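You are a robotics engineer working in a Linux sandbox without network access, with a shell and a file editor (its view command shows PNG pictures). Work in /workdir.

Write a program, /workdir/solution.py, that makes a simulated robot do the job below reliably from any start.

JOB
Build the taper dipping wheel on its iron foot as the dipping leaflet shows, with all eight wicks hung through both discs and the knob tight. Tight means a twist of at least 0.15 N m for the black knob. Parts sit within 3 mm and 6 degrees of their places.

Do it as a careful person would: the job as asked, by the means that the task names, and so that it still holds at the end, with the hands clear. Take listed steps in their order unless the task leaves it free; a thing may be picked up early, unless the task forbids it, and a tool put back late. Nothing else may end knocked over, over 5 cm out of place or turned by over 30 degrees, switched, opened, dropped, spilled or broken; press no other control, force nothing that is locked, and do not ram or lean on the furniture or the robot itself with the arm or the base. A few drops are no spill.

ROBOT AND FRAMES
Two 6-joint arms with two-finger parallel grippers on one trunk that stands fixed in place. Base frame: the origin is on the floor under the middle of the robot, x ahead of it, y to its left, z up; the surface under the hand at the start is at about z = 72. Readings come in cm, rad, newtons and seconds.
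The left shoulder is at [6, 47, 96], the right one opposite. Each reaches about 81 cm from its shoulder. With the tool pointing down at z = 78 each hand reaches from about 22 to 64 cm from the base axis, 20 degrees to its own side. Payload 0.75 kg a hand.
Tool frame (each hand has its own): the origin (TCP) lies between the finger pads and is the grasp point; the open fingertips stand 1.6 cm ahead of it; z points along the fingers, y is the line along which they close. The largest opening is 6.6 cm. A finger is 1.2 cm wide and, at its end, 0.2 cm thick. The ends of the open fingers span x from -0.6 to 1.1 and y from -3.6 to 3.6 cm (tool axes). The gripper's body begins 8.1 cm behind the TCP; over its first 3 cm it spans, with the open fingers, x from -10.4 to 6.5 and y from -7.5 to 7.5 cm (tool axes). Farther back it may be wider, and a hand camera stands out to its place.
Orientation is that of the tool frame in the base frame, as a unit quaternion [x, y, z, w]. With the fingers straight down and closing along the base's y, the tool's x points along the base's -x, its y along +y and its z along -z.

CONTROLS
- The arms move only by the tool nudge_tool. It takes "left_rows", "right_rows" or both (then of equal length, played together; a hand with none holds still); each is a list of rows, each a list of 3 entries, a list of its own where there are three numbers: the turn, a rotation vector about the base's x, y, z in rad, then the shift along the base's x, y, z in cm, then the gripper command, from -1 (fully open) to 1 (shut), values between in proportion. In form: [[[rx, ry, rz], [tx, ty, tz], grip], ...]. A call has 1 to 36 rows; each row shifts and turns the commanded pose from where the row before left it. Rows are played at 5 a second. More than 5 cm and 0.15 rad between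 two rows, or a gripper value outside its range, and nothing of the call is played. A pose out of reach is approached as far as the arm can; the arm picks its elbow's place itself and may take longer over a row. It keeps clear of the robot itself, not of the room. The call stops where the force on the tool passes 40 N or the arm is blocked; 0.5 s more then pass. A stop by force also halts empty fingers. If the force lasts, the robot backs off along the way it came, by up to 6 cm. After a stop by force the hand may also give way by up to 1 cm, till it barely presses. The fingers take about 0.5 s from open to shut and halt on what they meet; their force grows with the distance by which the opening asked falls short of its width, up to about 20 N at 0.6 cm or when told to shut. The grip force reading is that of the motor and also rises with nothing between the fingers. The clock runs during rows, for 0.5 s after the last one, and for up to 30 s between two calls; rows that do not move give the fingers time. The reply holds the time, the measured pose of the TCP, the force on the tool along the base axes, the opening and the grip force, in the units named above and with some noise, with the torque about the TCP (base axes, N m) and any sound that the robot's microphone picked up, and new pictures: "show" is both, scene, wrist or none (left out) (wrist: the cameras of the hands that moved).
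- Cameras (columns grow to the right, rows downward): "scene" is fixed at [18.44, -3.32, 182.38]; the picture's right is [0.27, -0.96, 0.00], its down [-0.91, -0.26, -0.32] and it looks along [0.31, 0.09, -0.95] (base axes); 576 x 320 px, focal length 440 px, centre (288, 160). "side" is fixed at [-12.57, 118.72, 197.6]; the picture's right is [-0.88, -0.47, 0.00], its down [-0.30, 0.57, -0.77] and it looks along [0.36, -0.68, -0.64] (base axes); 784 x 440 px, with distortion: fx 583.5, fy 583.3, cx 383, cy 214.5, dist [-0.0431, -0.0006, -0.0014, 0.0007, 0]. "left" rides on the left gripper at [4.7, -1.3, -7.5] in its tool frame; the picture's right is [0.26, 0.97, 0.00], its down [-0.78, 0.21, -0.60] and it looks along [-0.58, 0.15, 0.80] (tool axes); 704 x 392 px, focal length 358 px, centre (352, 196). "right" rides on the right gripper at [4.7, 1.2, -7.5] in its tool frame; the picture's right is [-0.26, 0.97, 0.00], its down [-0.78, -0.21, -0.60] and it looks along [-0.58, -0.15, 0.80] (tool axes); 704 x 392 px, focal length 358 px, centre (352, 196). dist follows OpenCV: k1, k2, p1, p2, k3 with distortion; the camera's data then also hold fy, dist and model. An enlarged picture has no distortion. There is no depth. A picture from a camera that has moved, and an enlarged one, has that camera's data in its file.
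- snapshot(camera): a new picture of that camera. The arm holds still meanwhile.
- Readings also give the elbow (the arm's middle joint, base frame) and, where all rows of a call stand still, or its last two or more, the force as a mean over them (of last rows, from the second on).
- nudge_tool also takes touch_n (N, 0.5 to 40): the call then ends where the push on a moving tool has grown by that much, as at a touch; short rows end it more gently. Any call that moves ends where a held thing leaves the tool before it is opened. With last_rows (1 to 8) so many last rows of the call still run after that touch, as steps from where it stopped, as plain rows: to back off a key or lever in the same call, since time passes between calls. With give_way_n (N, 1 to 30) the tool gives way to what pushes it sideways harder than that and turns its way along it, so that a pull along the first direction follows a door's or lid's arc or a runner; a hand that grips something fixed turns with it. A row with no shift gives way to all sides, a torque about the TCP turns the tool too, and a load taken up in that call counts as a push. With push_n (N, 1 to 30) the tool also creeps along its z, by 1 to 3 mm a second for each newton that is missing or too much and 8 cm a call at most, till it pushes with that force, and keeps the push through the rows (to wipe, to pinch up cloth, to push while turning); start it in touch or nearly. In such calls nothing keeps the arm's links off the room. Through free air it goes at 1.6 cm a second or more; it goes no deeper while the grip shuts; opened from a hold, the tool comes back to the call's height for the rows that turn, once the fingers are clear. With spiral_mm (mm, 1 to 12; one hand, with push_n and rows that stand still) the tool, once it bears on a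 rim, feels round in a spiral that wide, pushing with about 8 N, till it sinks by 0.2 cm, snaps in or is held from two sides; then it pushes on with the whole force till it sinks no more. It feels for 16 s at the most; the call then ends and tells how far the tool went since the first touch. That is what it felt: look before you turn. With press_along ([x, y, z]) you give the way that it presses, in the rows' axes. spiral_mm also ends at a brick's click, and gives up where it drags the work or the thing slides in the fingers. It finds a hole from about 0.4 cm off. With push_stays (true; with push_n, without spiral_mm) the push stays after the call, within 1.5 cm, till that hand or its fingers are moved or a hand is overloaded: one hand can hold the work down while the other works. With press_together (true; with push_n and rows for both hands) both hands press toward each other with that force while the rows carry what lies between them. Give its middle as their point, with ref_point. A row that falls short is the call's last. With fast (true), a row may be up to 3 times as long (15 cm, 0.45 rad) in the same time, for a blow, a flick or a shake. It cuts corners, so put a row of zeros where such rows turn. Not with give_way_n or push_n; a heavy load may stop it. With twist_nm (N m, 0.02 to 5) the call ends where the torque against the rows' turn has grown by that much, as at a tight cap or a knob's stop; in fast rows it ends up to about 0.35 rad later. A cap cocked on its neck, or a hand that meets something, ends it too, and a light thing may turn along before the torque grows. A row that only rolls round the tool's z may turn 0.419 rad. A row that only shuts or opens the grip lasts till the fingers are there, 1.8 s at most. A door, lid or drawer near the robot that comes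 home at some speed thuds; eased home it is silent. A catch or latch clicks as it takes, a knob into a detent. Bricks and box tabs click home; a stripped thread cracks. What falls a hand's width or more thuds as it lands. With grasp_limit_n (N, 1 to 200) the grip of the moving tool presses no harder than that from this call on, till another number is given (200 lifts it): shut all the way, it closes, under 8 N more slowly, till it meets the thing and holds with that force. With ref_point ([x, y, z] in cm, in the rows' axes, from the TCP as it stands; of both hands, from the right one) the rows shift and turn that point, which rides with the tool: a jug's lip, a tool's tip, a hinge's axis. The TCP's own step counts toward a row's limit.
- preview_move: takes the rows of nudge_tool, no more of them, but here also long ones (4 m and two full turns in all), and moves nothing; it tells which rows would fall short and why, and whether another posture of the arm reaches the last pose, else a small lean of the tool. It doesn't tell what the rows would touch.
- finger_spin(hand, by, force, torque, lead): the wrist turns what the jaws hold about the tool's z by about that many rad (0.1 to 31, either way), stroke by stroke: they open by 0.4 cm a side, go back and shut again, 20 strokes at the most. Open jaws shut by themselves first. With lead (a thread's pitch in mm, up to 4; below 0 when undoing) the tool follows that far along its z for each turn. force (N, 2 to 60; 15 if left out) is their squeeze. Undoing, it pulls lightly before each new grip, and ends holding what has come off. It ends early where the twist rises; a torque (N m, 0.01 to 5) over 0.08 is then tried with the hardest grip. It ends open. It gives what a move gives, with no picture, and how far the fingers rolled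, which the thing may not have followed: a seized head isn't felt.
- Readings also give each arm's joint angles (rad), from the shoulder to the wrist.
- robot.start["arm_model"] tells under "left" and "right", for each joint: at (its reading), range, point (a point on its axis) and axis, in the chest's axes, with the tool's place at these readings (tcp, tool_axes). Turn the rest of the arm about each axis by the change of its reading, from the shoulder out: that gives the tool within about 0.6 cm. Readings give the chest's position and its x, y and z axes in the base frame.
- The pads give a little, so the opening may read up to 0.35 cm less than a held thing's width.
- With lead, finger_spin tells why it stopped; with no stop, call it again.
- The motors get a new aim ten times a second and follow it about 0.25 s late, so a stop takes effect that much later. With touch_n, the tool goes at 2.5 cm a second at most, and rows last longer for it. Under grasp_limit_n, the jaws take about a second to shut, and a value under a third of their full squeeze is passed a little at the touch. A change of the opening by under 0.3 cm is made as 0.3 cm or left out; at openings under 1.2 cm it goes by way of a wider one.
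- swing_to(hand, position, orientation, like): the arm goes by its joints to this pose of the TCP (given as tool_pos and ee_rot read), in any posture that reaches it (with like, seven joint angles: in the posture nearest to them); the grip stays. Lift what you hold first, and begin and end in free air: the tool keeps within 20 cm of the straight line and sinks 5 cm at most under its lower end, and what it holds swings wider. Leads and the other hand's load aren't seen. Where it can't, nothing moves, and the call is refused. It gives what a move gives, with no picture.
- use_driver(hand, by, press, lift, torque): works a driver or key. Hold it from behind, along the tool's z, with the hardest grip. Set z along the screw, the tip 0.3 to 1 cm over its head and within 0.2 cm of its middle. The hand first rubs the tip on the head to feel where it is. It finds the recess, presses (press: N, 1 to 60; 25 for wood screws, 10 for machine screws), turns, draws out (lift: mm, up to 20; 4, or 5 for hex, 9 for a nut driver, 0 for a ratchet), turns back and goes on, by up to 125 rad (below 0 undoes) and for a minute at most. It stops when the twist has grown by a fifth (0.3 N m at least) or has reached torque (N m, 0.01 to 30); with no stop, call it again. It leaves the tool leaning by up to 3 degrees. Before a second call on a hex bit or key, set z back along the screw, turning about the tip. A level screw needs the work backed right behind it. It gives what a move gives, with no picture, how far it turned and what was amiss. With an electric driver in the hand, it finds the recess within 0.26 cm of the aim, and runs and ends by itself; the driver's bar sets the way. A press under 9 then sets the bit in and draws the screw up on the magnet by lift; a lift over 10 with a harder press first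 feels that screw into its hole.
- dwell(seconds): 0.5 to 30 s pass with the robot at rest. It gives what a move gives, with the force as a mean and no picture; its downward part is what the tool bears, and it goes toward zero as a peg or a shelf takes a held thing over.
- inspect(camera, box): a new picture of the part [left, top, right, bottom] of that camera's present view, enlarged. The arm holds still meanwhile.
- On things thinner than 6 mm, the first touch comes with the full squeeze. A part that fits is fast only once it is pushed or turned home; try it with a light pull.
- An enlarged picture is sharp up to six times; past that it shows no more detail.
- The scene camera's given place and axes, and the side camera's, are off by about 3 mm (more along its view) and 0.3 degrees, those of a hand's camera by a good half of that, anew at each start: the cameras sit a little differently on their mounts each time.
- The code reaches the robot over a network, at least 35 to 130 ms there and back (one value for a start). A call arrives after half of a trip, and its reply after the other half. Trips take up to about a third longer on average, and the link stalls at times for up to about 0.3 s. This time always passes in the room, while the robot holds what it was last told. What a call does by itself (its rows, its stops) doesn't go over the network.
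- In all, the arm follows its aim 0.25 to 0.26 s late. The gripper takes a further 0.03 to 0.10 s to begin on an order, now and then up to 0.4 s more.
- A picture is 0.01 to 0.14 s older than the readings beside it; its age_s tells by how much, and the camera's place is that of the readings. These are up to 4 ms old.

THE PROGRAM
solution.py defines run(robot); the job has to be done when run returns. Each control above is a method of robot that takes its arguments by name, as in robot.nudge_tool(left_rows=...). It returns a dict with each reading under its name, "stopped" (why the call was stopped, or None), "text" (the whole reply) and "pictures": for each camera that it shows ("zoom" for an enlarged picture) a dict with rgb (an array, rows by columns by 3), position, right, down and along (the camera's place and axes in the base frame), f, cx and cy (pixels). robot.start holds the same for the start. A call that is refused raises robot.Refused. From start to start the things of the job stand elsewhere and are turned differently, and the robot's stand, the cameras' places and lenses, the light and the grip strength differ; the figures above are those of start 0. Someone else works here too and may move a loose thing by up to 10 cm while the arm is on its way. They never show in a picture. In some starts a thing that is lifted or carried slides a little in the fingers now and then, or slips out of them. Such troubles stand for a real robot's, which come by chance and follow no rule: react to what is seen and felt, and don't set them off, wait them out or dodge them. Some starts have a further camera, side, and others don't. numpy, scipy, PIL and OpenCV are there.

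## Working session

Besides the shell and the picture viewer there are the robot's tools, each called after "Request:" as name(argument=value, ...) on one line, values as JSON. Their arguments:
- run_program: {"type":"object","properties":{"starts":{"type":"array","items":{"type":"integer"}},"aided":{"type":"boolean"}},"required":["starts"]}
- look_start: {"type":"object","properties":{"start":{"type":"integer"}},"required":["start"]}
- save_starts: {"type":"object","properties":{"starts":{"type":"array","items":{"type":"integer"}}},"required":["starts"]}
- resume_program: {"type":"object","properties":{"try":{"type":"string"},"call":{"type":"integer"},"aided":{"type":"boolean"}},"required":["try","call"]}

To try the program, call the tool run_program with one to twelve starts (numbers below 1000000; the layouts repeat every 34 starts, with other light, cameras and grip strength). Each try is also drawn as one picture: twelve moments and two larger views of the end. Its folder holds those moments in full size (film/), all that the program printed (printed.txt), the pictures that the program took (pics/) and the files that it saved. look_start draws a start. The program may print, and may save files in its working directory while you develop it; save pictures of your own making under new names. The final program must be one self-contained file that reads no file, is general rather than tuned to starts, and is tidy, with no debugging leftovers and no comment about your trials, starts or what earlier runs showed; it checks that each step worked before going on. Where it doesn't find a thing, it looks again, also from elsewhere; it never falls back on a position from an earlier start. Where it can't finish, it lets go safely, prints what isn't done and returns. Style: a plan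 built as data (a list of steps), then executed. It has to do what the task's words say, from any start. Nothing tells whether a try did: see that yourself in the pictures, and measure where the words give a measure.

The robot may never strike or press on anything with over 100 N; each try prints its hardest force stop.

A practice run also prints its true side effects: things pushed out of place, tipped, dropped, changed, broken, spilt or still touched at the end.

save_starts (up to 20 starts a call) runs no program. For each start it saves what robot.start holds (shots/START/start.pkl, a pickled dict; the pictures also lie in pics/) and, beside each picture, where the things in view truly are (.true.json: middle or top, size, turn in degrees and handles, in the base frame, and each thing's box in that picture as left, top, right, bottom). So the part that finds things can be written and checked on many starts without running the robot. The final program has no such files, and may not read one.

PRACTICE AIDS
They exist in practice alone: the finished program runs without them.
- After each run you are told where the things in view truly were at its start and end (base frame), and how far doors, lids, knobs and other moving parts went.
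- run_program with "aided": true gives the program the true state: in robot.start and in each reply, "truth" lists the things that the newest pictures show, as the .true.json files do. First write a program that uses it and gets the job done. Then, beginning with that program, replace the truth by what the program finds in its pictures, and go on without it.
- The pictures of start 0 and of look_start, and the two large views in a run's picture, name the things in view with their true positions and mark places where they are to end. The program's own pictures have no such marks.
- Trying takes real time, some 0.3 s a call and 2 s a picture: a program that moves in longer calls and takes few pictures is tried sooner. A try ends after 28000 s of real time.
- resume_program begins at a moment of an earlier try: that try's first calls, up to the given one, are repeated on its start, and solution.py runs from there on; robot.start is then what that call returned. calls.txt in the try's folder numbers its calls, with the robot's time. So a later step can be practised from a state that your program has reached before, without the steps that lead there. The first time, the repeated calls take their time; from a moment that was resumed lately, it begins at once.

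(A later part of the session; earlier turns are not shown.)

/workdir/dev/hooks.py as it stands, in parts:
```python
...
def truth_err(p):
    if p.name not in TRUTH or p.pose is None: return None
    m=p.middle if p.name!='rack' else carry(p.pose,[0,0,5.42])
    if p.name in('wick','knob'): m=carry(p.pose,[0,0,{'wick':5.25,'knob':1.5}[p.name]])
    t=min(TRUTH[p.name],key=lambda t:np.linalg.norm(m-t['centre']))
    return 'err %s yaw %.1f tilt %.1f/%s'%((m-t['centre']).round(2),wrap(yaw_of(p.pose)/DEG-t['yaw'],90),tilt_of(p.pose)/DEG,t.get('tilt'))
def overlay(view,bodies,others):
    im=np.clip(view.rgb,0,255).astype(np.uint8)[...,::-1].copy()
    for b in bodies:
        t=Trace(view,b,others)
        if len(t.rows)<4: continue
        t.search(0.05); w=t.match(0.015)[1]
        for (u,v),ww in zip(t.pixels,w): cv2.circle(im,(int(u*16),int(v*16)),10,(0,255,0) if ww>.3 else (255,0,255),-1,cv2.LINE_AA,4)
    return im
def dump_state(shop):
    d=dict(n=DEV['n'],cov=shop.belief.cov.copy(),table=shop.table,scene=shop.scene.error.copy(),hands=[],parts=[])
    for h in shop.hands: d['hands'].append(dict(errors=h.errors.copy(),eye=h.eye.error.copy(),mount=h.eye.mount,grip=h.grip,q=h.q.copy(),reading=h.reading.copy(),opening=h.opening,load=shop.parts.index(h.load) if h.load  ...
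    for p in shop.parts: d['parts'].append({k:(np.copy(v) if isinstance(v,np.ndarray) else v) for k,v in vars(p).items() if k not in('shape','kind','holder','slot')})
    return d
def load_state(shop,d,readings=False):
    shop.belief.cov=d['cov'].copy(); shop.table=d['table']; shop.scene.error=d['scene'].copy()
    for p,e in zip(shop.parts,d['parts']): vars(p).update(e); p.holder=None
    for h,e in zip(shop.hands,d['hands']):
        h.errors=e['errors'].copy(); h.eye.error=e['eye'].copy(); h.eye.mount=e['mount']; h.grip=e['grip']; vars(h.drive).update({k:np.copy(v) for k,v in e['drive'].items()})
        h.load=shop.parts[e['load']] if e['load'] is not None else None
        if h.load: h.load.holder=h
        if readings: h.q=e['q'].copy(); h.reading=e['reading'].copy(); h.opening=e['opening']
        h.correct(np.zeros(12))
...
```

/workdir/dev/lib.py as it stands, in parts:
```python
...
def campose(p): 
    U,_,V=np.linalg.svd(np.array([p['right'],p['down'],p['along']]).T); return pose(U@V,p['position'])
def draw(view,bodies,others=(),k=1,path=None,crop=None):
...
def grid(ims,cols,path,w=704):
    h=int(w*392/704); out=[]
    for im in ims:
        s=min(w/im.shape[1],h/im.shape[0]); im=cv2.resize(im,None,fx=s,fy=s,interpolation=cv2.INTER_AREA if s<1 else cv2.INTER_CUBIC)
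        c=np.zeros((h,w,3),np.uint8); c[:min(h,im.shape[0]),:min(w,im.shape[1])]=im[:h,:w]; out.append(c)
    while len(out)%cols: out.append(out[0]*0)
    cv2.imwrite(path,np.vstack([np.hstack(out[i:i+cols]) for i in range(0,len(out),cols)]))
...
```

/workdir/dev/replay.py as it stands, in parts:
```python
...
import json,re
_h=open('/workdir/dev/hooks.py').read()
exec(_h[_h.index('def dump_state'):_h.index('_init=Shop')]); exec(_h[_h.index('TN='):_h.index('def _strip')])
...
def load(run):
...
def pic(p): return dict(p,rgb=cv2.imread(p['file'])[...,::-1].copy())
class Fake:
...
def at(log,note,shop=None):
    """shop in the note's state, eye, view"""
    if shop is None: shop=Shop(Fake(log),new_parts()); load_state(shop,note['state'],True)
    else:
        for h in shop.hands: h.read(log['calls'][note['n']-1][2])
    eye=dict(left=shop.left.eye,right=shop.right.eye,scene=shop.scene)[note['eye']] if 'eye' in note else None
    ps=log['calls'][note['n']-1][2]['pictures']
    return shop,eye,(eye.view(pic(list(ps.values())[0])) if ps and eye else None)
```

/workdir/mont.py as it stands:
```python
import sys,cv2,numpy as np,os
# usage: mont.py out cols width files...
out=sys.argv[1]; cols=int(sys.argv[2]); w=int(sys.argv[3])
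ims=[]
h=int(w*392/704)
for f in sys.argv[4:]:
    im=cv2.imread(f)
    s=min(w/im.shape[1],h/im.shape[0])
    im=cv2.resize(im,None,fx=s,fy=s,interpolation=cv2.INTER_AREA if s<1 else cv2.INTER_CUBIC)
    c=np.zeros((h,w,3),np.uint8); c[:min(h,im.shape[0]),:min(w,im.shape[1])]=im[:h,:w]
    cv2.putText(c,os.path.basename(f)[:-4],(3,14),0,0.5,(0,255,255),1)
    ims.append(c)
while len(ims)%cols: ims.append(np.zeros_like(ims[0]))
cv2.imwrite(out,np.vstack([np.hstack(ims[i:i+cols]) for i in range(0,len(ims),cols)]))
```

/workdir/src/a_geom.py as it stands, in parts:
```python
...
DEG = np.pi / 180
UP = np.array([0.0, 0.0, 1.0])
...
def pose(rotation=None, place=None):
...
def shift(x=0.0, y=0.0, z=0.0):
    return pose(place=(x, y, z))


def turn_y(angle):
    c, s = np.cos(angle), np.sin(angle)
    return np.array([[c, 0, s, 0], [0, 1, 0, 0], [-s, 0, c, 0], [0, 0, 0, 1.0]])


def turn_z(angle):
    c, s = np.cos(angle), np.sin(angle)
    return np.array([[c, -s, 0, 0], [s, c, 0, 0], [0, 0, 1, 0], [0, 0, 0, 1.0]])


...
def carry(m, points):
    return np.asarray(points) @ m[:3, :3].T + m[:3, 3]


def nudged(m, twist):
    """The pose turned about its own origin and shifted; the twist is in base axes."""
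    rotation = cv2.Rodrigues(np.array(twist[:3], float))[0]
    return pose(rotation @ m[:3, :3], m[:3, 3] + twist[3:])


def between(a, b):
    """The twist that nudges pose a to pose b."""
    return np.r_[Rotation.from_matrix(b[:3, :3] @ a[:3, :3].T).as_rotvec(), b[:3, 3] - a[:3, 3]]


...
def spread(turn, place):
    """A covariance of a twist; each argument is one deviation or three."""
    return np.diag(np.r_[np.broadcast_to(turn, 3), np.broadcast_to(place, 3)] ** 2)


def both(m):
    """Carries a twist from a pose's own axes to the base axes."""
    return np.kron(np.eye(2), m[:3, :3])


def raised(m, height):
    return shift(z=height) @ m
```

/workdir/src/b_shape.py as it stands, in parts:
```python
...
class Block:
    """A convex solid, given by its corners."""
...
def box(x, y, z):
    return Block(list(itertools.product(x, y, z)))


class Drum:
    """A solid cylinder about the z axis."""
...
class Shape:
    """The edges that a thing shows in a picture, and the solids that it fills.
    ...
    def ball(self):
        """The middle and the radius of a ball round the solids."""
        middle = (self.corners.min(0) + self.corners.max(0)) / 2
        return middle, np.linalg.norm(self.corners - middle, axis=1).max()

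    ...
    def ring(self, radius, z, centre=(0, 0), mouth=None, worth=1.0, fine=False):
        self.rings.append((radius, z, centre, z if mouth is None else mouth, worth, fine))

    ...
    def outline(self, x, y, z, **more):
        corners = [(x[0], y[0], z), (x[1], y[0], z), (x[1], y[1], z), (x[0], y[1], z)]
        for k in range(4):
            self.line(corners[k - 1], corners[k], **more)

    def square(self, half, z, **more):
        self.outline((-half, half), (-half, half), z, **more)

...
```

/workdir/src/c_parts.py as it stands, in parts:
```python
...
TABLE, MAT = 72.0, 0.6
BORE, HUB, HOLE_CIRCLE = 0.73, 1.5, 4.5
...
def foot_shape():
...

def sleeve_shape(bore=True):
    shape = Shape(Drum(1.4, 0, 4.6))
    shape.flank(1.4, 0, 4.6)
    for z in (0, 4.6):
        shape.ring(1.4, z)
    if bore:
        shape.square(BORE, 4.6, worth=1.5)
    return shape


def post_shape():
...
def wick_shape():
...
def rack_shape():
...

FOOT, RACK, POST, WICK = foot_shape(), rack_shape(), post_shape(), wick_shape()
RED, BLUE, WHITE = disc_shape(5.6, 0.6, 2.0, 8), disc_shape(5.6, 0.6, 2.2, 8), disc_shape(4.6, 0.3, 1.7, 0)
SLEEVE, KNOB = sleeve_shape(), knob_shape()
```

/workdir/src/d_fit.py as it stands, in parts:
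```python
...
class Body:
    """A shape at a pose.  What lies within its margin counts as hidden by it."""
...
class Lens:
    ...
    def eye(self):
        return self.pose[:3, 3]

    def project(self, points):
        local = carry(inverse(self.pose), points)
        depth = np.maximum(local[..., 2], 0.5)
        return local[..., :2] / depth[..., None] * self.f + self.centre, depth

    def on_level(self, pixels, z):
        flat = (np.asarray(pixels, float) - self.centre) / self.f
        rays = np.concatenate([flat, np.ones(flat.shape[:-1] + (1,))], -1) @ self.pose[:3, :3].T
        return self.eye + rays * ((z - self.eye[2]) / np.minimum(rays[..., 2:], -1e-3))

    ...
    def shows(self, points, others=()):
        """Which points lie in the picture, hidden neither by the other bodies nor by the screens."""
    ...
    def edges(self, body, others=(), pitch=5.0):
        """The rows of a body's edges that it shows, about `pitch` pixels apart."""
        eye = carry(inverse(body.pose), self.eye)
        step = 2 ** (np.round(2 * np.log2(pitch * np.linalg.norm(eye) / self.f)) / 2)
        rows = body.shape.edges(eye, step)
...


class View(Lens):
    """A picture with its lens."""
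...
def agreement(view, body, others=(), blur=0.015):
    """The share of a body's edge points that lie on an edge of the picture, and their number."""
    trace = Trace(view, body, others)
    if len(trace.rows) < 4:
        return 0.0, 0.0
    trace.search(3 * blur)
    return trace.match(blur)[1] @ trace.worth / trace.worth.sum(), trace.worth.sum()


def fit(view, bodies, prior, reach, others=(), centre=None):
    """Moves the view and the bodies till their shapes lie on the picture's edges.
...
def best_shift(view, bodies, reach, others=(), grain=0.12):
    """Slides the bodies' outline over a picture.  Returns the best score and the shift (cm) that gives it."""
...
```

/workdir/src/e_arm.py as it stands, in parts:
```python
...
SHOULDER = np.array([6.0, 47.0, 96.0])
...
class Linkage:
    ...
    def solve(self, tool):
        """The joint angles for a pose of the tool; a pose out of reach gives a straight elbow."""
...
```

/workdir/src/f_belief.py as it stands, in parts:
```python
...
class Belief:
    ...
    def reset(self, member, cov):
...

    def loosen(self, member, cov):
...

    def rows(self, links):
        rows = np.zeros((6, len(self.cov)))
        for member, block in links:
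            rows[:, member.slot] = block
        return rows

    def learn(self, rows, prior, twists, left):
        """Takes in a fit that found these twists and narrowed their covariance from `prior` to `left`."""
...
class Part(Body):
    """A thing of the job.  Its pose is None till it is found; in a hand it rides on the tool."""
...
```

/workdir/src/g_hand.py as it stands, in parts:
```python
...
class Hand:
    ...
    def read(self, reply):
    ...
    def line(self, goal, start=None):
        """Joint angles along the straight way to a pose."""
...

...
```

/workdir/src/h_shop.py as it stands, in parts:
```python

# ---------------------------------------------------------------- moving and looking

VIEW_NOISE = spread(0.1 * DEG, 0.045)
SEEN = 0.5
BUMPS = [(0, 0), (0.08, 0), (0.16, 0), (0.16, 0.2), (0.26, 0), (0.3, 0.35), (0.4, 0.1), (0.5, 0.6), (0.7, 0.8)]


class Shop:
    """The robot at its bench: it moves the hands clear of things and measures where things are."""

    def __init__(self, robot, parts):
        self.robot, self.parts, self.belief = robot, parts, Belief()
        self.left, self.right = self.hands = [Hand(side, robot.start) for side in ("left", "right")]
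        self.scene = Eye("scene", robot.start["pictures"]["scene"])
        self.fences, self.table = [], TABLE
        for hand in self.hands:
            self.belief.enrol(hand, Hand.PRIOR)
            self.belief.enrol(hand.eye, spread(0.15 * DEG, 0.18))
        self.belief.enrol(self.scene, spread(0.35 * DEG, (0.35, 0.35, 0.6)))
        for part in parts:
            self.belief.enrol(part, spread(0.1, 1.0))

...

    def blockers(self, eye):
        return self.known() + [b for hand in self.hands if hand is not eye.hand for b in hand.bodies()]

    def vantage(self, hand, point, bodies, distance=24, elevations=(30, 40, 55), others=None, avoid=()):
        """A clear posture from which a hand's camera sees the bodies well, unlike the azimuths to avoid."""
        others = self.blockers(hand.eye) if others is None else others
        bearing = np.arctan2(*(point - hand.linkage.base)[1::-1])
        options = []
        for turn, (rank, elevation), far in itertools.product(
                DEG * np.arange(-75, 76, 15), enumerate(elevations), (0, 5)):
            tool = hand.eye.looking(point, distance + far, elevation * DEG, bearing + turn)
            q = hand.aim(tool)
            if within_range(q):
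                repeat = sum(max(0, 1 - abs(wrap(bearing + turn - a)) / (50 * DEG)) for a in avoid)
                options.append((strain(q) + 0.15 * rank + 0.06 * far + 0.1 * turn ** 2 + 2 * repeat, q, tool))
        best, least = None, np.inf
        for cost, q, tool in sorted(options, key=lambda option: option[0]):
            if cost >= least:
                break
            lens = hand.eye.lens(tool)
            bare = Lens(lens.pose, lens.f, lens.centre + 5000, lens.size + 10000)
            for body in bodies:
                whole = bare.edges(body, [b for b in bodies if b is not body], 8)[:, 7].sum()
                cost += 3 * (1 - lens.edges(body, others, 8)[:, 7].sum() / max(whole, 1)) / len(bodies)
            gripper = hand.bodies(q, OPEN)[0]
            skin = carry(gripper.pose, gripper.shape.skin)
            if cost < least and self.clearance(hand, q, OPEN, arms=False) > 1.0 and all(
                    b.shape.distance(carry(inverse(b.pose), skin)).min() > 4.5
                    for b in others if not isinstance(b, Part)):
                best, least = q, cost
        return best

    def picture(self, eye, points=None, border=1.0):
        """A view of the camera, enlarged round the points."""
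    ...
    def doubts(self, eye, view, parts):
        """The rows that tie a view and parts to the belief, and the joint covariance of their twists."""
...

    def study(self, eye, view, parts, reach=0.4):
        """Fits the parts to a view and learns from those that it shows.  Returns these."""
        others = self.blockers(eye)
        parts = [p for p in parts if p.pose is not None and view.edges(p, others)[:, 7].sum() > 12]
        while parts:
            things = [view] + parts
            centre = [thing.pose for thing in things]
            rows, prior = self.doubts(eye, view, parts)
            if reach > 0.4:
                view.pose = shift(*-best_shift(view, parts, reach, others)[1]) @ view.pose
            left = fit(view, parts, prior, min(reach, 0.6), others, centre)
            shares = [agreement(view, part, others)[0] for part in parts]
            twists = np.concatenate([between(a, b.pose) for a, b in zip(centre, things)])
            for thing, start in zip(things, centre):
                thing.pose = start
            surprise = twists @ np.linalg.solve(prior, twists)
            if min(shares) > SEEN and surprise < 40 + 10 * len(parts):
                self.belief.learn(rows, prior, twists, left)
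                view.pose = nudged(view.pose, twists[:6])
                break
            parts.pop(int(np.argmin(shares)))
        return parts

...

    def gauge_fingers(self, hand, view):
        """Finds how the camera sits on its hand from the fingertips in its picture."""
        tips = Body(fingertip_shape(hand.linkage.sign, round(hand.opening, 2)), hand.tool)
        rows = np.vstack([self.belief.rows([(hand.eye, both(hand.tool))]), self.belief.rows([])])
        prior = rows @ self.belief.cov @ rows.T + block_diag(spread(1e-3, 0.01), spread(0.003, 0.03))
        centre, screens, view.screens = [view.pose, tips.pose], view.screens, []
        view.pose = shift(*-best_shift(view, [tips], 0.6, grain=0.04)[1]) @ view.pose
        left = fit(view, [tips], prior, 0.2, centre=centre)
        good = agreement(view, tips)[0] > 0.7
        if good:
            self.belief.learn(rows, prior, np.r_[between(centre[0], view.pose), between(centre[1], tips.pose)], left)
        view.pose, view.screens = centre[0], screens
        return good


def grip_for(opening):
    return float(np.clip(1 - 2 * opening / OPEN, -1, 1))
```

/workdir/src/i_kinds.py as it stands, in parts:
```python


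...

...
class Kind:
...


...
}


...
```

```bash
cd /workdir && f=""; for s in 2 5 6 7 12 15 18 19; do f="$f shots/$s/pics/*scene.png"; done; f="$f $(ls shots/{3,5,6,12,15,18,19,10}/pics/*side.png 2>/dev/null | head -4)"; python3 mont.py /tmp/m.png 4 480 $f
```

```text
(no output)
```

View /tmp/m.png

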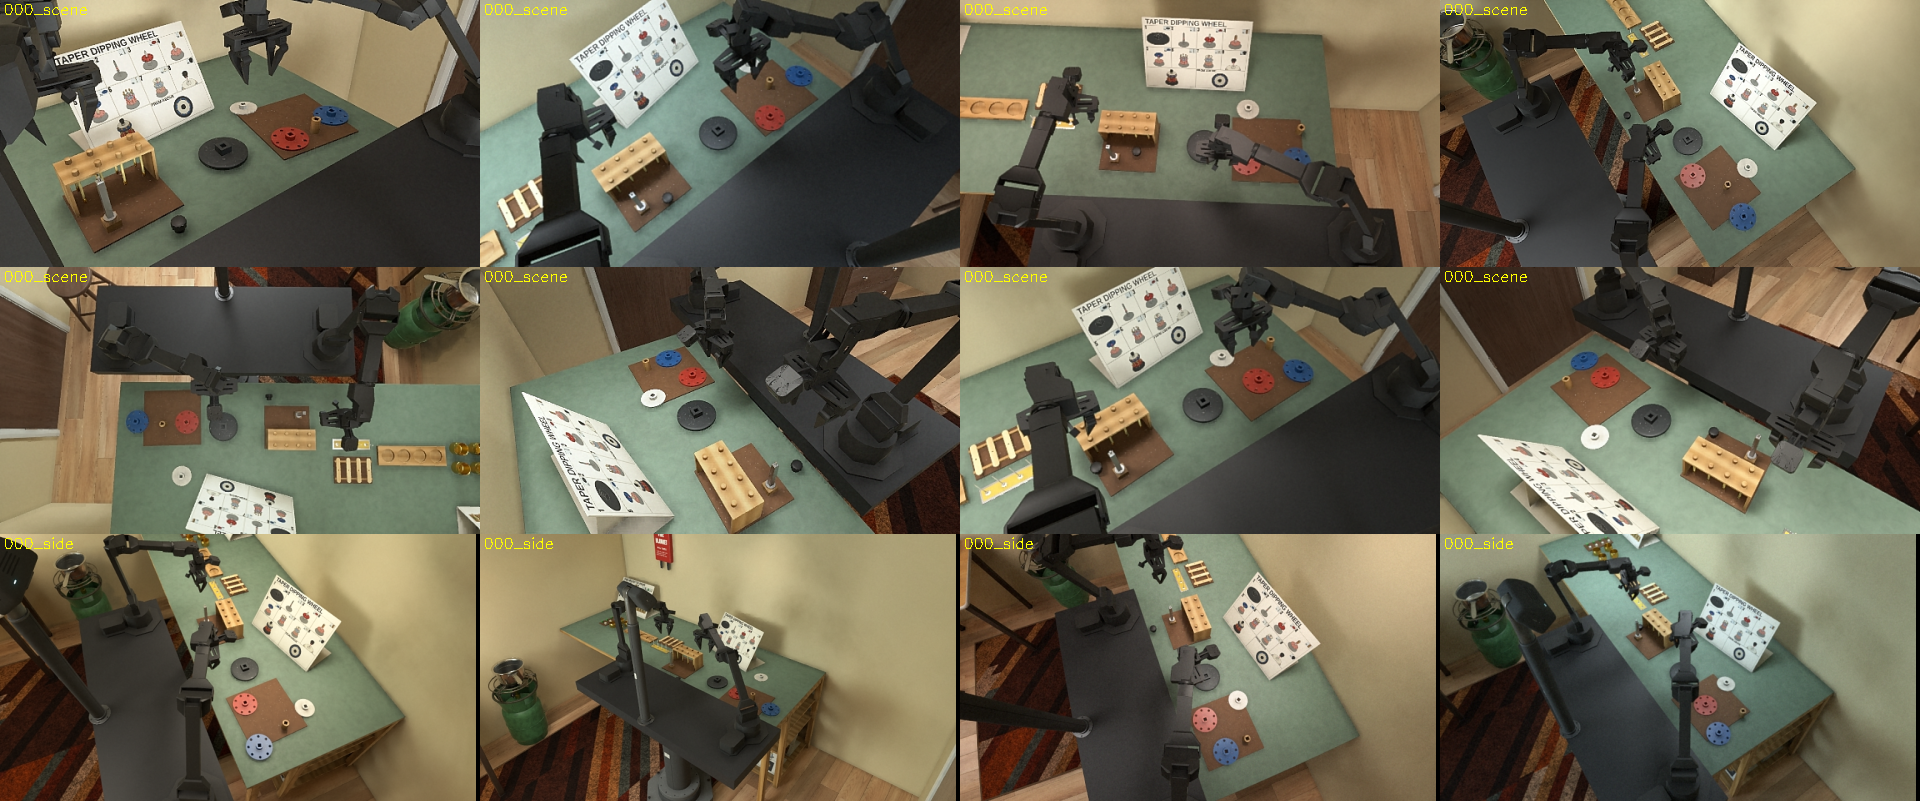

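```bash
cd /workdir && cat > /tmp/leaf.py <<'EOF'
exec(open('/workdir/dev/lib.py').read())
from scipy.optimize import least_squares
for s in (5,6,7,15,19,18,3,4,9,13):
    st=pickle.load(open(f'shots/{s}/start.pkl','rb')); p=st['pictures']['scene']; v=View(p,campose(p))
    rgb=v.rgb; m=((rgb.min(2)>135)&(np.ptp(rgb,axis=2)<42)).astype(np.uint8)
    cs,_=cv2.findContours(m,0,1); c=max(cs,key=cv2.contourArea); h=cv2.convexHull(c); q=cv2.approxPolyDP(h,6,True)[:,0].astype(float)
    if len(q)!=4: print(s,'corners',len(q)); continue
    best=None
    for flip in (1,-1):
      for r in range(4):
        Q=np.roll(q[::flip],r,0)
        def res(a):
            w,l,le,x,y,yaw=a; P=np.array([[0,-w/2,0],[0,w/2,0],[l*np.sin(le),w/2,l*np.cos(le)],[l*np.sin(le),-w/2,l*np.cos(le)]])
            return (v.project(carry(shift(x,y,72.3)@turn_z(yaw),P))[0]-Q).ravel()
        o=least_squares(res,[36,30,.5,65,0,0],bounds=([20,20,0,40,-30,-.7],[50,50,1.2,90,30,.7]))
        if best is None or o.cost<best.cost: best=o
    print(s,best.x,best.cost)
# platform: draw candidates
ims=[]
for s in (15,19,12,7):
    st=pickle.load(open(f'shots/{s}/start.pkl','rb')); p=st['pictures']['scene']; v=View(p,campose(p))
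    sh=Shape(); 
    for z in (83.3,78): sh.outline((-26,18),(-60,60),z)
    ims.append(draw(v,[Body(sh,np.eye(4))],k=1.6))
grid(ims,2,'/tmp/m.png',900)
EOF
python3 /tmp/leaf.py
```

```text
5 corners 5
6 [41.464 29.606  0.518 68.57   9.417 -0.006] 0.1667440239201651
7 [50.    50.     0.    83.055 -1.855  0.134] 209.09657172982588
15 corners 7
19 corners 6
18 corners 6
3 corners 7
4 corners 8
9 corners 8
13 corners 6
```

View /tmp/m.png

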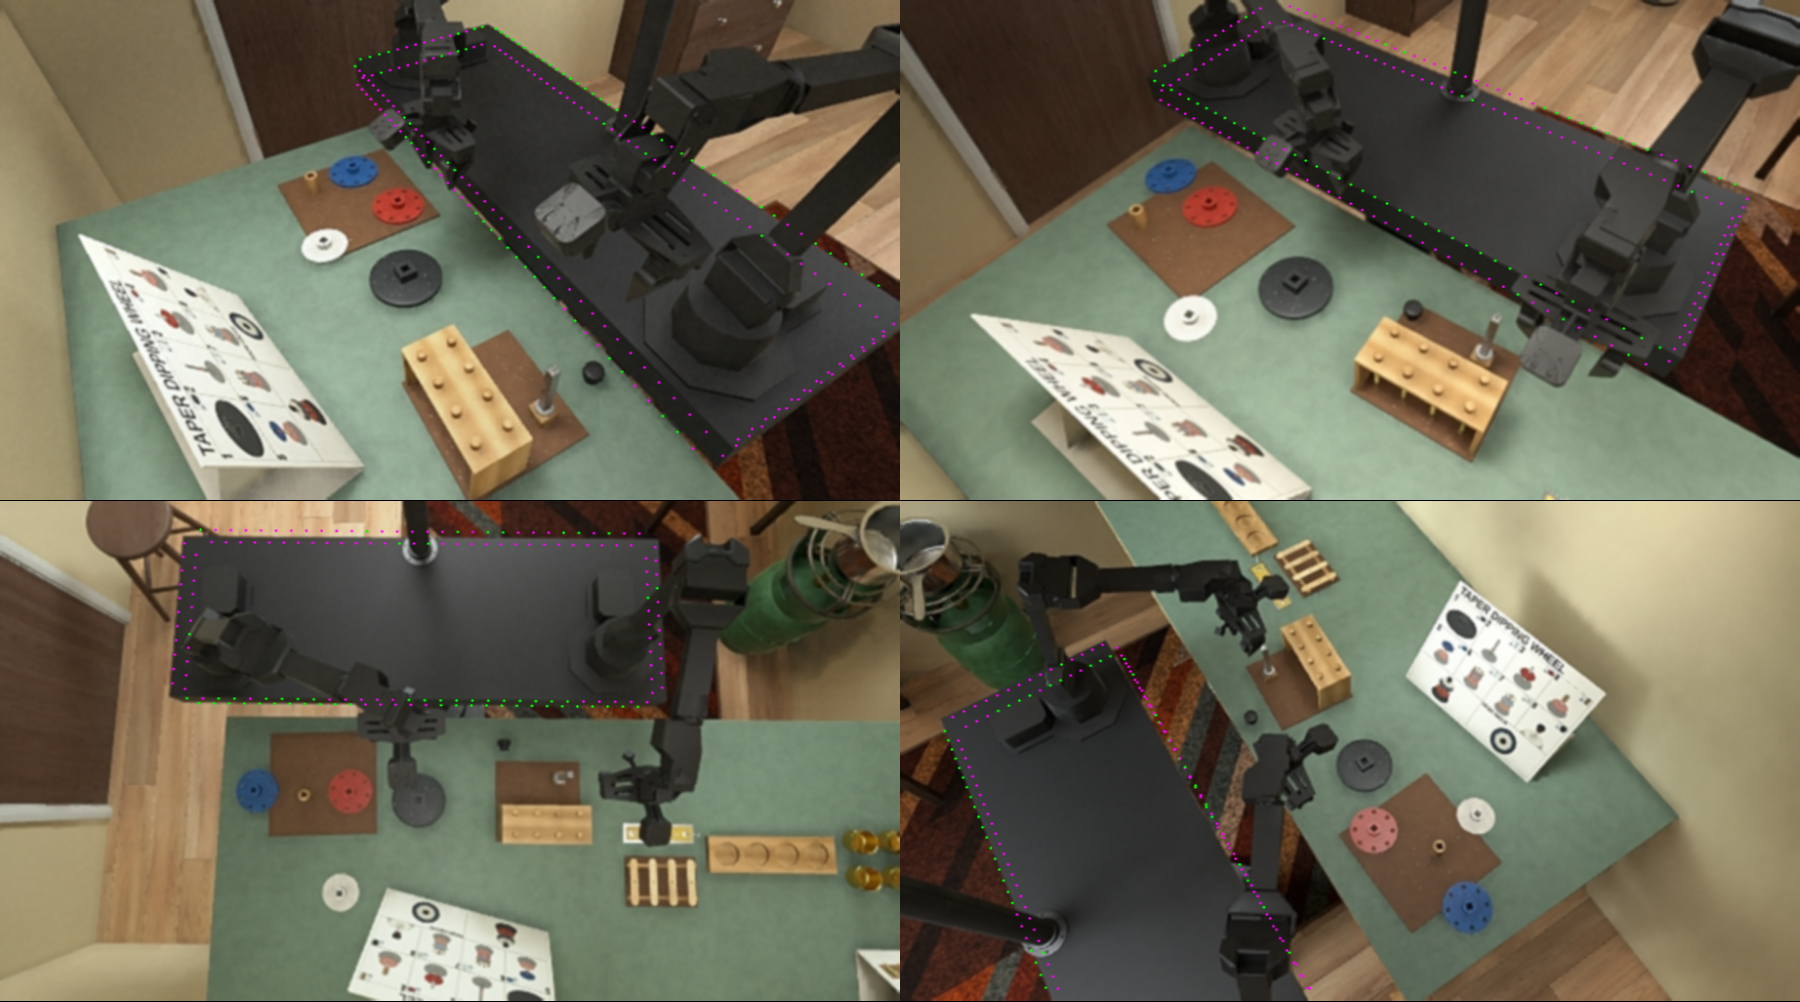

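```bash
cd /workdir && python3 - <<'EOF'
import json,glob
for s,n in ((12,'black knob'),(0,'wooden sleeve')):
    for f in glob.glob(f'shots/{s}/pics/*scene*.true.json'):
        d=json.load(open(f)); d=d if isinstance(d,list) else d.get('things',d)
        print([t for t in d if t['name']==n])
EOF
python3 - <<'EOF'
import re
p='/workdir/src/c_parts.py'; s=open(p).read()
s=s.replace('''FOOT, RACK, POST, WICK =''','''def leaflet_shape():
    corners = [(0, -20.8, 0.3), (0, 20.8, 0.3), (14.7, 20.8, 26.0), (14.7, -20.8, 26.0)]
    shape = Shape(Block(corners + [(17, -20.8, 0), (17, 20.8, 0)]))
    for k in range(4):
        shape.line(corners[k - 1], corners[k])
    return shape


LEAFLET, FOOT, RACK, POST, WICK =''').replace("foot_shape(), rack_shape(), post_shape(), wick_shape()\nRED","leaflet_shape(), foot_shape(), rack_shape(), post_shape(), wick_shape()\nRED")
s=s.replace('''def sleeve_shape(bore=True):''','def sleeve_shape():').replace('''        shape.ring(1.4, z)
    if bore:
        shape.square(BORE, 4.6, worth=1.5)
''','''        shape.ring(1.4, z)
        shape.square(BORE, z, worth=1.5)
''')
open(p,'w').write(s)
p='/workdir/src/f_belief.py'; s=open(p).read()
s=s.replace('''    def rows(self, links):
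        rows = np.zeros((6, len(self.cov)))''','''    def tie(self, part, base, relative, play):
        """Sets a part on a base, so that it shares the base's doubts and has some play of its own."""
        part.pose = base.pose @ relative
        lever = np.block([[np.eye(3), np.zeros((3, 3))], [np.cross(relative[:3, 3], np.eye(3)), np.eye(3)]])
        rows = self.rows([(base, both(relative).T @ lever)])
        self.cov[part.slot] = rows @ self.cov
        self.cov[:, part.slot] = self.cov @ rows.T
        self.loosen(part, play)

    def rows(self, links):
        rows = np.zeros((6, len(self.cov)))''')
open(p,'w').write(s)
import numpy as np
r=np.array([1.,2,3]); w=np.array([.1,-.3,.2]); print(np.cross(r,np.eye(3))@w, np.cross(w,r))
EOF
```

```text
[{'name': 'black knob', 'centre': [27.4, 22.1, 73.6], 'size': [3.4, 3.4, 3.0], 'yaw': 92.0, 'tilt': 90, 'foot_top_z': [71.6, 75.7], 'box': [318, 152, 327, 160]}]
[{'name': 'wooden sleeve', 'centre': [61.6, -39.9, 73.4], 'size': [2.8, 2.8, 4.6], 'yaw': -164.0, 'tilt': 90, 'foot_top_z': [71.6, 75.1], 'box': [455, 168, 477, 179]}]
[-1.3 -0.1  0.5] [-1.3 -0.1  0.5]
```

```bash
cd /workdir && git init -q 2>/dev/null; printf 'runs\nshots\nstart0\n*.png\n*.jpg\n*.pkl\n__pycache__\n' > .gitignore; git add -A >/dev/null 2>&1; git commit -qm "before finder" 2>&1 | tail -1
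mv src/i_kinds.py src/c_parts_kinds.py
cat > src/c_parts_kinds.py <<'EOF'


# ---------------------------------------------------------------- kinds of things

# Each paint is told by its redness, blueness and lightness beside those of the table.
PAINTS = {
    "red": lambda r, b, light: (r > 0.3) & (b + 0.3 * r > 0.15) & (light > -0.9),
    "blue": lambda r, b, light: (b - r > 0.17) & (b > 0.22),
    "white": lambda r, b, light: (b + r > 0.14) & (abs(b - r) < 0.2) & (b > 0) & (light > 0.1),
    "black": lambda r, b, light: (b + r > 0.14) & (abs(b - r) < 0.2) & (b > 0) & (light < 0.05),
    "steel": lambda r, b, light: (b + r > 0.14) & (abs(b - r) < 0.2) & (b > 0),
    "wood": lambda r, b, light: (r > 0.1) & (b < -0.06) & (b + 0.8 * r < 0.09 + 0.3 * np.maximum(light, 0)),
}


@dataclass(frozen=True, eq=False)
class Kind:
    """How a kind of thing looks, how it may rest and where it is gripped."""
    shape: Shape
    girth: float  # the radius that tells its distance in a picture
    paint: str
    area: tuple  # the least and the most of its paint that shows, in square cm
    spot: tuple  # the middle of that paint over the floor
    rests: list  # its poses on the floor
    rock: float  # how far it may be tipped from those
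    width: float = 0.0
    ledge: float = 0.0  # the fingertips stay above this height
    square: bool = False


def turned(rest, first, last, step):
    return [turn_z(yaw * DEG) @ rest for yaw in np.arange(first, last, step)]


def lying(middle, height, slope=0.0):
    """On its side, with a point of its axis at a height over the floor."""
    return shift(z=height) @ turn_y(np.pi / 2 + slope * DEG) @ shift(z=-middle)


UPRIGHT = np.eye(4)
DISC_RESTS = turned(UPRIGHT, 0, 90, 7.5)
KINDS = {
    "foot": Kind(FOOT, 7.0, "black", (90, 260), 1.4, turned(UPRIGHT, -45, 45, 7.5), 0.002),
    "rack": Kind(RACK, 4.0, "wood", (130, 520), 10.0, turned(shift(-5), -30, 31, 4), 0.002),
    "leaflet": Kind(LEAFLET, 2.0, "white", (400, 2600), 13.0, turned(shift(-7), -30, 31, 3), 0.002),
    "post": Kind(POST, 5.0, "steel", (13, 50), 1.2, turned(lying(7.2, 1.1, 3.7), 0, 360, 5), 0.05, 1.4, 9.8, True),
    "red disc": Kind(RED, 5.6, "red", (55, 150), 0.6, DISC_RESTS, 0.06, 3.0, 0.85, True),
    "blue disc": Kind(BLUE, 5.6, "blue", (55, 150), 0.6, DISC_RESTS, 0.06, 3.0, 0.9, True),
    "white keeper": Kind(WHITE, 4.6, "white", (35, 100), 0.4, DISC_RESTS, 0.06, 3.0, 0.55, True),
    "sleeve": Kind(SLEEVE, 1.4, "wood", (3, 32), 2.0,
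                   turned(UPRIGHT, 0, 90, 15) + turned(lying(2.3, 1.4), 0, 180, 10), 0.03, 2.8, 2.0, True),
    "knob": Kind(KNOB, 1.4, "black", (4.5, 22), 1.8, turned(UPRIGHT, 0, 30, 7.5) + turned(lying(1.8, 1.63), 0, 360, 15)
                 + turned(lying(1.5, 1.5, 90), 0, 30, 7.5), 0.03, 3.3, 1.55),
    "wick": Kind(WICK, 1.5, "wood", (3, 20), 0.5, turned(lying(5.8, 0.57, -2.6), 0, 360, 5), 0.04, 1.48, 9.25),
}


def new_parts():
    return [Part(name, kind) for name, kind in KINDS.items() for _ in range(8 if name == "wick" else 1)]
EOF
python3 - <<'EOF'
s=open('/workdir/src/h_shop.py').read()
i=s.index('    def blockers(self, eye):'); j=s.index('def grip_for')
head=s[:i].rstrip()+'\n\n\n'+s[j:]
head=head.replace('''VIEW_NOISE = spread(0.1 * DEG, 0.045)
SEEN = 0.5
''','''ROBOT = [Body(Shape(box((-30, 17.3), (-62, 62), (78, 84.2))), np.eye(4))] + [
    Body(Shape(Drum(8.0, 84, 93)), shift(SHOULDER[0], side * SHOULDER[1])) for side in (-1, 1)]
''').replace('moving and looking','moving').replace('class Shop:\n    """The robot at its bench: it moves the hands clear of things and measures where things are."""','class Mover:\n    """Moves the hands clear of the things on the bench."""')
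head=head.replace("        self.fences, self.table = [], TABLE\n","").replace('self.table','TABLE').replace('self.fences','ROBOT')
open('/workdir/src/h_move.py','w').write(head)
body=s[i:j]
a=body.index('    def study('); b=body.index('    def gauge_fingers')
new='''    def trial(self, eye, view, parts, reach):
        """Fits parts to a view without keeping the result."""
        things, others = [view] + parts, self.blockers(eye)
        centre = [thing.pose for thing in things]
        rows, prior = self.doubts(eye, view, parts)
        if reach > 0.45:
            view.pose = shift(*-best_shift(view, parts, reach, others, np.clip(reach / 12, 0.1, 0.3))[1]) @ view.pose
        left = fit(view, parts, prior, np.clip(reach, 0.25, 0.7), others, centre)
        shares = [agreement(view, part, others) for part in parts]
        twists = np.concatenate([between(a, b.pose) for a, b in zip(centre, things)])
        for thing, start in zip(things, centre):
            thing.pose = start
        return Fitting(shares, twists @ np.linalg.solve(prior, twists), (rows, prior, twists, left))

    def keep(self, view, fitting):
        self.belief.learn(*fitting.lesson)
        view.pose = nudged(view.pose, fitting.lesson[2][:6])

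    def reach(self, eye, parts):
        """How far from where they are expected the parts may show."""
        lens = eye.lens()
        prior, most = self.doubts(eye, lens, parts)[1], 0.0
        for k, part in enumerate(parts, 1):
            rows = np.c_[-np.cross(part.middle - lens.eye, np.eye(3)), -np.eye(3),
                         np.cross(part.middle - part.pose[:3, 3], np.eye(3)), np.eye(3)]
            slots = np.r_[0:6, 6 * k:6 * k + 6]
            most = max(most, np.linalg.eigvalsh(rows @ prior[np.ix_(slots, slots)] @ rows.T)[-1])
        return min(3.2 * np.sqrt(most), 7.0)

    def study(self, eye, view, parts):
        """Learns from those of the parts that a view shows where they are expected.  Returns these."""
        others = self.blockers(eye)
        parts = [p for p in parts if view.edges(p, others)[:, 7].sum() > 15]
        while parts:
            fitting = self.trial(eye, view, parts, self.reach(eye, parts))
            if fitting.good:
                self.keep(view, fitting)
                break
            parts.pop(int(np.argmin(fitting.shares)))
        return parts

    def look(self, eye, parts, points=None):
        if points is None:
            points = np.vstack([carry(p.pose, p.shape.corners) for p in parts])
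        return self.study(eye, self.picture(eye, points, 0.5 + self.reach(eye, parts)), parts)

    def blobs(self, eye, view, kind):
        """The places on the bench where a view shows about as much of a paint as the kind has."""
        rgb = cv2.resize(view.rgb, None, fx=0.5, fy=0.5, interpolation=cv2.INTER_AREA) + 8
        pixels = np.dstack(np.meshgrid(np.arange(rgb.shape[1]), np.arange(rgb.shape[0]))) * 2 + 0.5
        ground = view.on_level(pixels, TABLE + MAT + 0.15)
        free = view.shows(ground.reshape(-1, 3), self.blockers(eye)).reshape(rgb.shape[:2])
        bench = free & on_bench(ground)
        if bench.sum() < 500:
            return []
        tones = np.log(np.dstack([rgb[..., 0] / rgb[..., 1], rgb[..., 2] / rgb[..., 1], rgb.mean(2)]))
        dullness = tones[bench][:, :2].max(1)
        tones -= np.median(tones[bench][dullness < np.percentile(dullness, 25)], axis=0)
        mask = (PAINTS[kind.paint](*tones.transpose(2, 0, 1)) & free).astype(np.uint8)
        if kind.area[0] > 4:
            mask = cv2.morphologyEx(mask, cv2.MORPH_OPEN, np.ones((2, 2)))
        found = []
        for contour in cv2.findContours(cv2.dilate(mask, np.ones((2, 2))), cv2.RETR_EXTERNAL, cv2.CHAIN_APPROX_SIMPLE)[0]:
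            rim = view.on_level(contour[:, 0] * 2 - 0.5, TABLE + kind.spot)
            moments = cv2.moments(cv2.convexHull(rim[:, :2].astype(np.float32)))
            if kind.area[0] < moments["m00"] < kind.area[1]:
                place = np.array([moments["m10"] / moments["m00"], moments["m01"] / moments["m00"], TABLE])
                solid = cv2.contourArea(rim[:, :2].astype(np.float32)) / moments["m00"]
                if on_bench(place):
                    found.append((abs(np.log(moments["m00"] ** 2 / np.prod(kind.area))) - 3 * solid, place))
        return [place for _, place in sorted(found, key=lambda blob: blob[0])]

    def recognise(self, eye, view, part, place):
        """Tries the part's ways of resting near a place, and keeps the best if it fits."""
        kind, others, guesses = part.kind, self.blockers(eye), []
        size, loose = kind.shape.ball[1], MAT / 2 * (kind.width > 0)
        for rest in kind.rests:
            guess = shift(*place) @ raised(rest, loose)
            score, offset = best_shift(view, [Body(kind.shape, guess)], 0.8 + 0.35 * size, others, 0.07 + 0.015 * size)
            ray = place + offset - view.eye
            guesses.append((score, shift(*(offset - ray * offset[2] / ray[2])) @ guess))
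        trials = []
        for _, guess in sorted(guesses, key=lambda guess: -guess[0])[:4]:
            self.suppose(part, guess, (kind.rock, kind.rock, 0.15), (4.0, 4.0, 0.05 + loose))
            trials.append((self.trial(eye, view, [part], 0.45), guess))
        fitting, guess = max(trials, key=lambda trial: trial[0].shares[0] * trial[0].good)
        self.suppose(part, guess, (kind.rock, kind.rock, 0.15), (4.0, 4.0, 0.05 + loose))
        if fitting.good and fitting.shares[0] > SURE:
            self.keep(view, fitting)
        else:
            part.pose = None
        return part.pose is not None

    def suppose(self, part, guess, turn, place):
        """Sets a loose part's pose, with doubts about and along the base's axes."""
        part.pose = guess
        self.belief.reset(part, both(guess).T @ spread(turn, place) @ both(guess))

    def spot(self, eye, view, part):
        """Seeks a part in a view, and takes a closer picture of what may be it."""
        middle, size = part.shape.ball
        for place in self.blobs(eye, view, part.kind)[:3]:
            closer = self.picture(eye, [place + part.kind.spot * UP], 1.0 + 1.2 * size)
            if self.recognise(eye, closer, part, place):
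                return True
        return False

'''
body=body[:a]+new+body[b:]
body=body.replace("good = agreement(view, tips)[0] > 0.7","good = agreement(view, tips) > 0.7")
body=body.replace("return self.known() + [b for hand","return self.known() + ROBOT + [b for hand").replace("for b in others if not isinstance(b, Part)):","for b in others if not isinstance(b, Part) and b not in ROBOT):")
top='''

# ---------------------------------------------------------------- looking

VIEW_NOISE = spread(0.1 * DEG, 0.045)
SEEN, SURE = 0.5, 0.55


@dataclass
class Fitting:
    """How well each part lies on a picture's edges, how unlikely that is, and what it teaches."""
    shares: list
    surprise: float
    lesson: tuple

    @property
    def good(self):
        return min(self.shares) > SEEN and self.surprise < 35 + 10 * len(self.shares)


def on_bench(points):
    return (points[..., 0] > 17) & (points[..., 0] < 100) & (np.abs(points[..., 1]) < 62)


class Looker(Mover):
    """Finds things and measures where they are."""

'''
open('/workdir/src/i_look.py','w').write(top+body.rstrip()+'\n')
import os; os.remove('/workdir/src/h_shop.py')
p='/workdir/src/d_fit.py'; s=open(p).read()
s=s.replace('''lie on an edge of the picture, and their number."""''','''lie on an edge of the picture."""''').replace('''    if len(trace.rows) < 4:
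        return 0.0, 0.0
''','''    if trace.worth.sum() < 10:
        return 0.0
''').replace("trace.worth.sum(), trace.worth.sum()","trace.worth.sum()")
open(p,'w').write(s)
open('/workdir/src/j_work.py','w').write('\n\nclass Shop(Looker):\n    pass\n')
p='/workdir/dev/hooks.py'; s=open(p).read()
s=s.replace("table=shop.table,","").replace(" shop.table=d['table'];","")
open(p,'w').write(s)
EOF
cat > /tmp/find.py <<'EOF'
exec(open('/workdir/dev/replay.py').read())
import time
for s in sys.argv[1:]:
    log=load('008_start'+s); shop=Shop(Fake(log),new_parts())
    for h in shop.hands: shop.gauge_fingers(h,h.eye.view(pic(log['start']['pictures'][h.side])))
    ims=[]; t0=time.time()
    for k in (2,0,1,5,3,4):
        _,eye,view=at(log,log['notes'][k],shop)
        known=shop.known(); r=shop.reach(eye,known) if known else 0
        got=shop.study(eye,view,known); line='%s/%d reach %.1f %s |'%(s,k,r,[p.name[:4] for p in got])
        for p in shop.parts:
            if p.pose is None and p.name not in('post','wick'):
                for place in shop.blobs(eye,view,p.kind)[:3]:
                    ok=shop.recognise(eye,view,p,place); line+=' %s%s'%(p.name[:4],'+%.2f'%agreement(view,p,shop.blockers(eye)) if ok else '-')
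                    if ok: break
        print(line); ims.append(overlay(view,shop.known(),shop.blockers(eye)))
    for p in shop.known(): print('    ',p.name,truth_err(p))
    print('   missing',[p.name for p in shop.parts if p.pose is None and p.name not in('post','wick')],'%.0fs'%(time.time()-t0))
    grid(ims,3,'/tmp/f%s.png'%s,640)
EOF
python3 /tmp/find.py 0 3 12
```

```text
bash: line 129: git: command not foundTraceback (most recent call last):
  File "/tmp/find.py", line 8, in <module>
    _,eye,view=at(log,log['notes'][k],shop)
               ~~^^^^^^^^^^^^^^^^^^^^^^^^^^
  File "<string>", line 25, in at
  File "/workdir/src/g_hand.py", line 77, in read
    self.reading = pose(Rotation.from_quat(reply[self.side + "_ee_rot"]).as_matrix(), reply[self.side + "_tool_pos"])
                                           ~~~~~^^^^^^^^^^^^^^^^^^^^^^^
KeyError: 'left_ee_rot'
```

```bash
cd /workdir && rm -f .gitignore && python3 - <<'EOF'
p='/workdir/dev/replay.py'; s=open(p).read()
s=s.replace("for h in shop.hands: h.read(log['calls'][note['n']-1][2])","""for h in shop.hands: h.read(([log['start']]+[c[2] for c in log['calls'][:note['n']] if h.side+'_ee_rot' in c[2]])[-1])""")
open(p,'w').write(s)
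EOF
python3 /tmp/find.py 0 3 12
```

```text
0/2 reach 0.0 [] | foot+0.88 red +0.91 blue+0.89 slee- slee- slee+0.85
0/0 reach 3.0 ['foot', 'red ', 'blue'] | rack- whit+0.84 knob+0.62
0/1 reach 1.8 ['red ', 'blue', 'whit'] |
0/5 reach 7.0 ['foot', 'red ', 'whit'] |
0/3 reach 1.6 ['foot'] | rack+0.79
0/4 reach 1.7 ['rack'] |
     foot err [ 0.02 -0.51  0.02] yaw -0.2 tilt 0.1/0
     rack err [ 0.33 -0.51  0.01] yaw -0.5 tilt 0.1/0
     red disc err [-0.19 -0.5  -0.01] yaw 44.9 tilt 0.1/0
     blue disc err [-0.28 -0.47 -0.07] yaw -0.8 tilt 0.3/0
     white keeper err [-0.22 -0.64 -0.03] yaw -2.7 tilt 0.9/0
     sleeve err [-11.05  60.38   0.17] yaw -36.6 tilt 90.7/90
     knob err [-15.06 -45.58   0.4 ] yaw 28.1 tilt 89.7/0
   missing ['leaflet'] 4s
3/2 reach 0.0 [] | foot+0.89 red +0.80 blue+0.93 slee+0.61
3/0 reach 3.1 ['foot', 'red ', 'blue'] | whit+0.87 knob+0.57
3/1 reach 1.2 ['red ', 'blue', 'whit'] |
3/5 reach 7.0 ['red '] |
3/3 reach 1.7 ['foot'] | rack+0.69
3/4 reach 1.3 ['rack', 'red '] |
     foot err [0.96 0.2  0.03] yaw 0.2 tilt 0.1/0
     rack err [ 0.87  0.11 -0.  ] yaw 0.6 tilt 0.2/0
     red disc err [ 1.06  0.17 -0.04] yaw 44.9 tilt 0.4/0
     blue disc err [ 1.15  0.22 -0.  ] yaw -0.1 tilt 0.4/0
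     white keeper err [1.01 0.26 0.13] yaw 0.6 tilt 0.3/0
     sleeve err [-31.7   29.16  -1.19] yaw 12.7 tilt 93.6/0
     knob err [-28.19 -72.41   0.2 ] yaw 2.7 tilt 92.6/0
   missing ['leaflet'] 4s
12/2 reach 0.0 [] | foot+0.84 red +0.93 whit- slee+0.78 knob-
12/0 reach 3.1 ['foot', 'red ', 'slee'] | blue+0.85 knob-
12/1 reach 0.6 ['red ', 'blue', 'slee'] | whit+0.87
12/5 reach 7.0 ['red '] | knob+0.57
12/3 reach 2.0 [] | rack+0.78
12/4 reach 1.9 ['foot', 'rack'] |
     foot err [-0.31 -0.39  0.02] yaw -0.6 tilt 0.0/0
     rack err [-0.15 -0.36  0.02] yaw -0.3 tilt 0.1/0
     red disc err [-0.41 -0.35 -0.02] yaw 44.8 tilt 0.1/0
     blue disc err [-0.64 -0.3  -0.15] yaw 44.3 tilt 4.2/4
     white keeper err [-0.7  -0.68  0.06] yaw 11.4 tilt 0.3/0
     sleeve err [-0.53 -0.43 -0.08] yaw -8.6 tilt 0.5/0
     knob err [ 40.85 -20.03   0.31] yaw 20.6 tilt 2.3/90
   missing ['leaflet'] 5s
```

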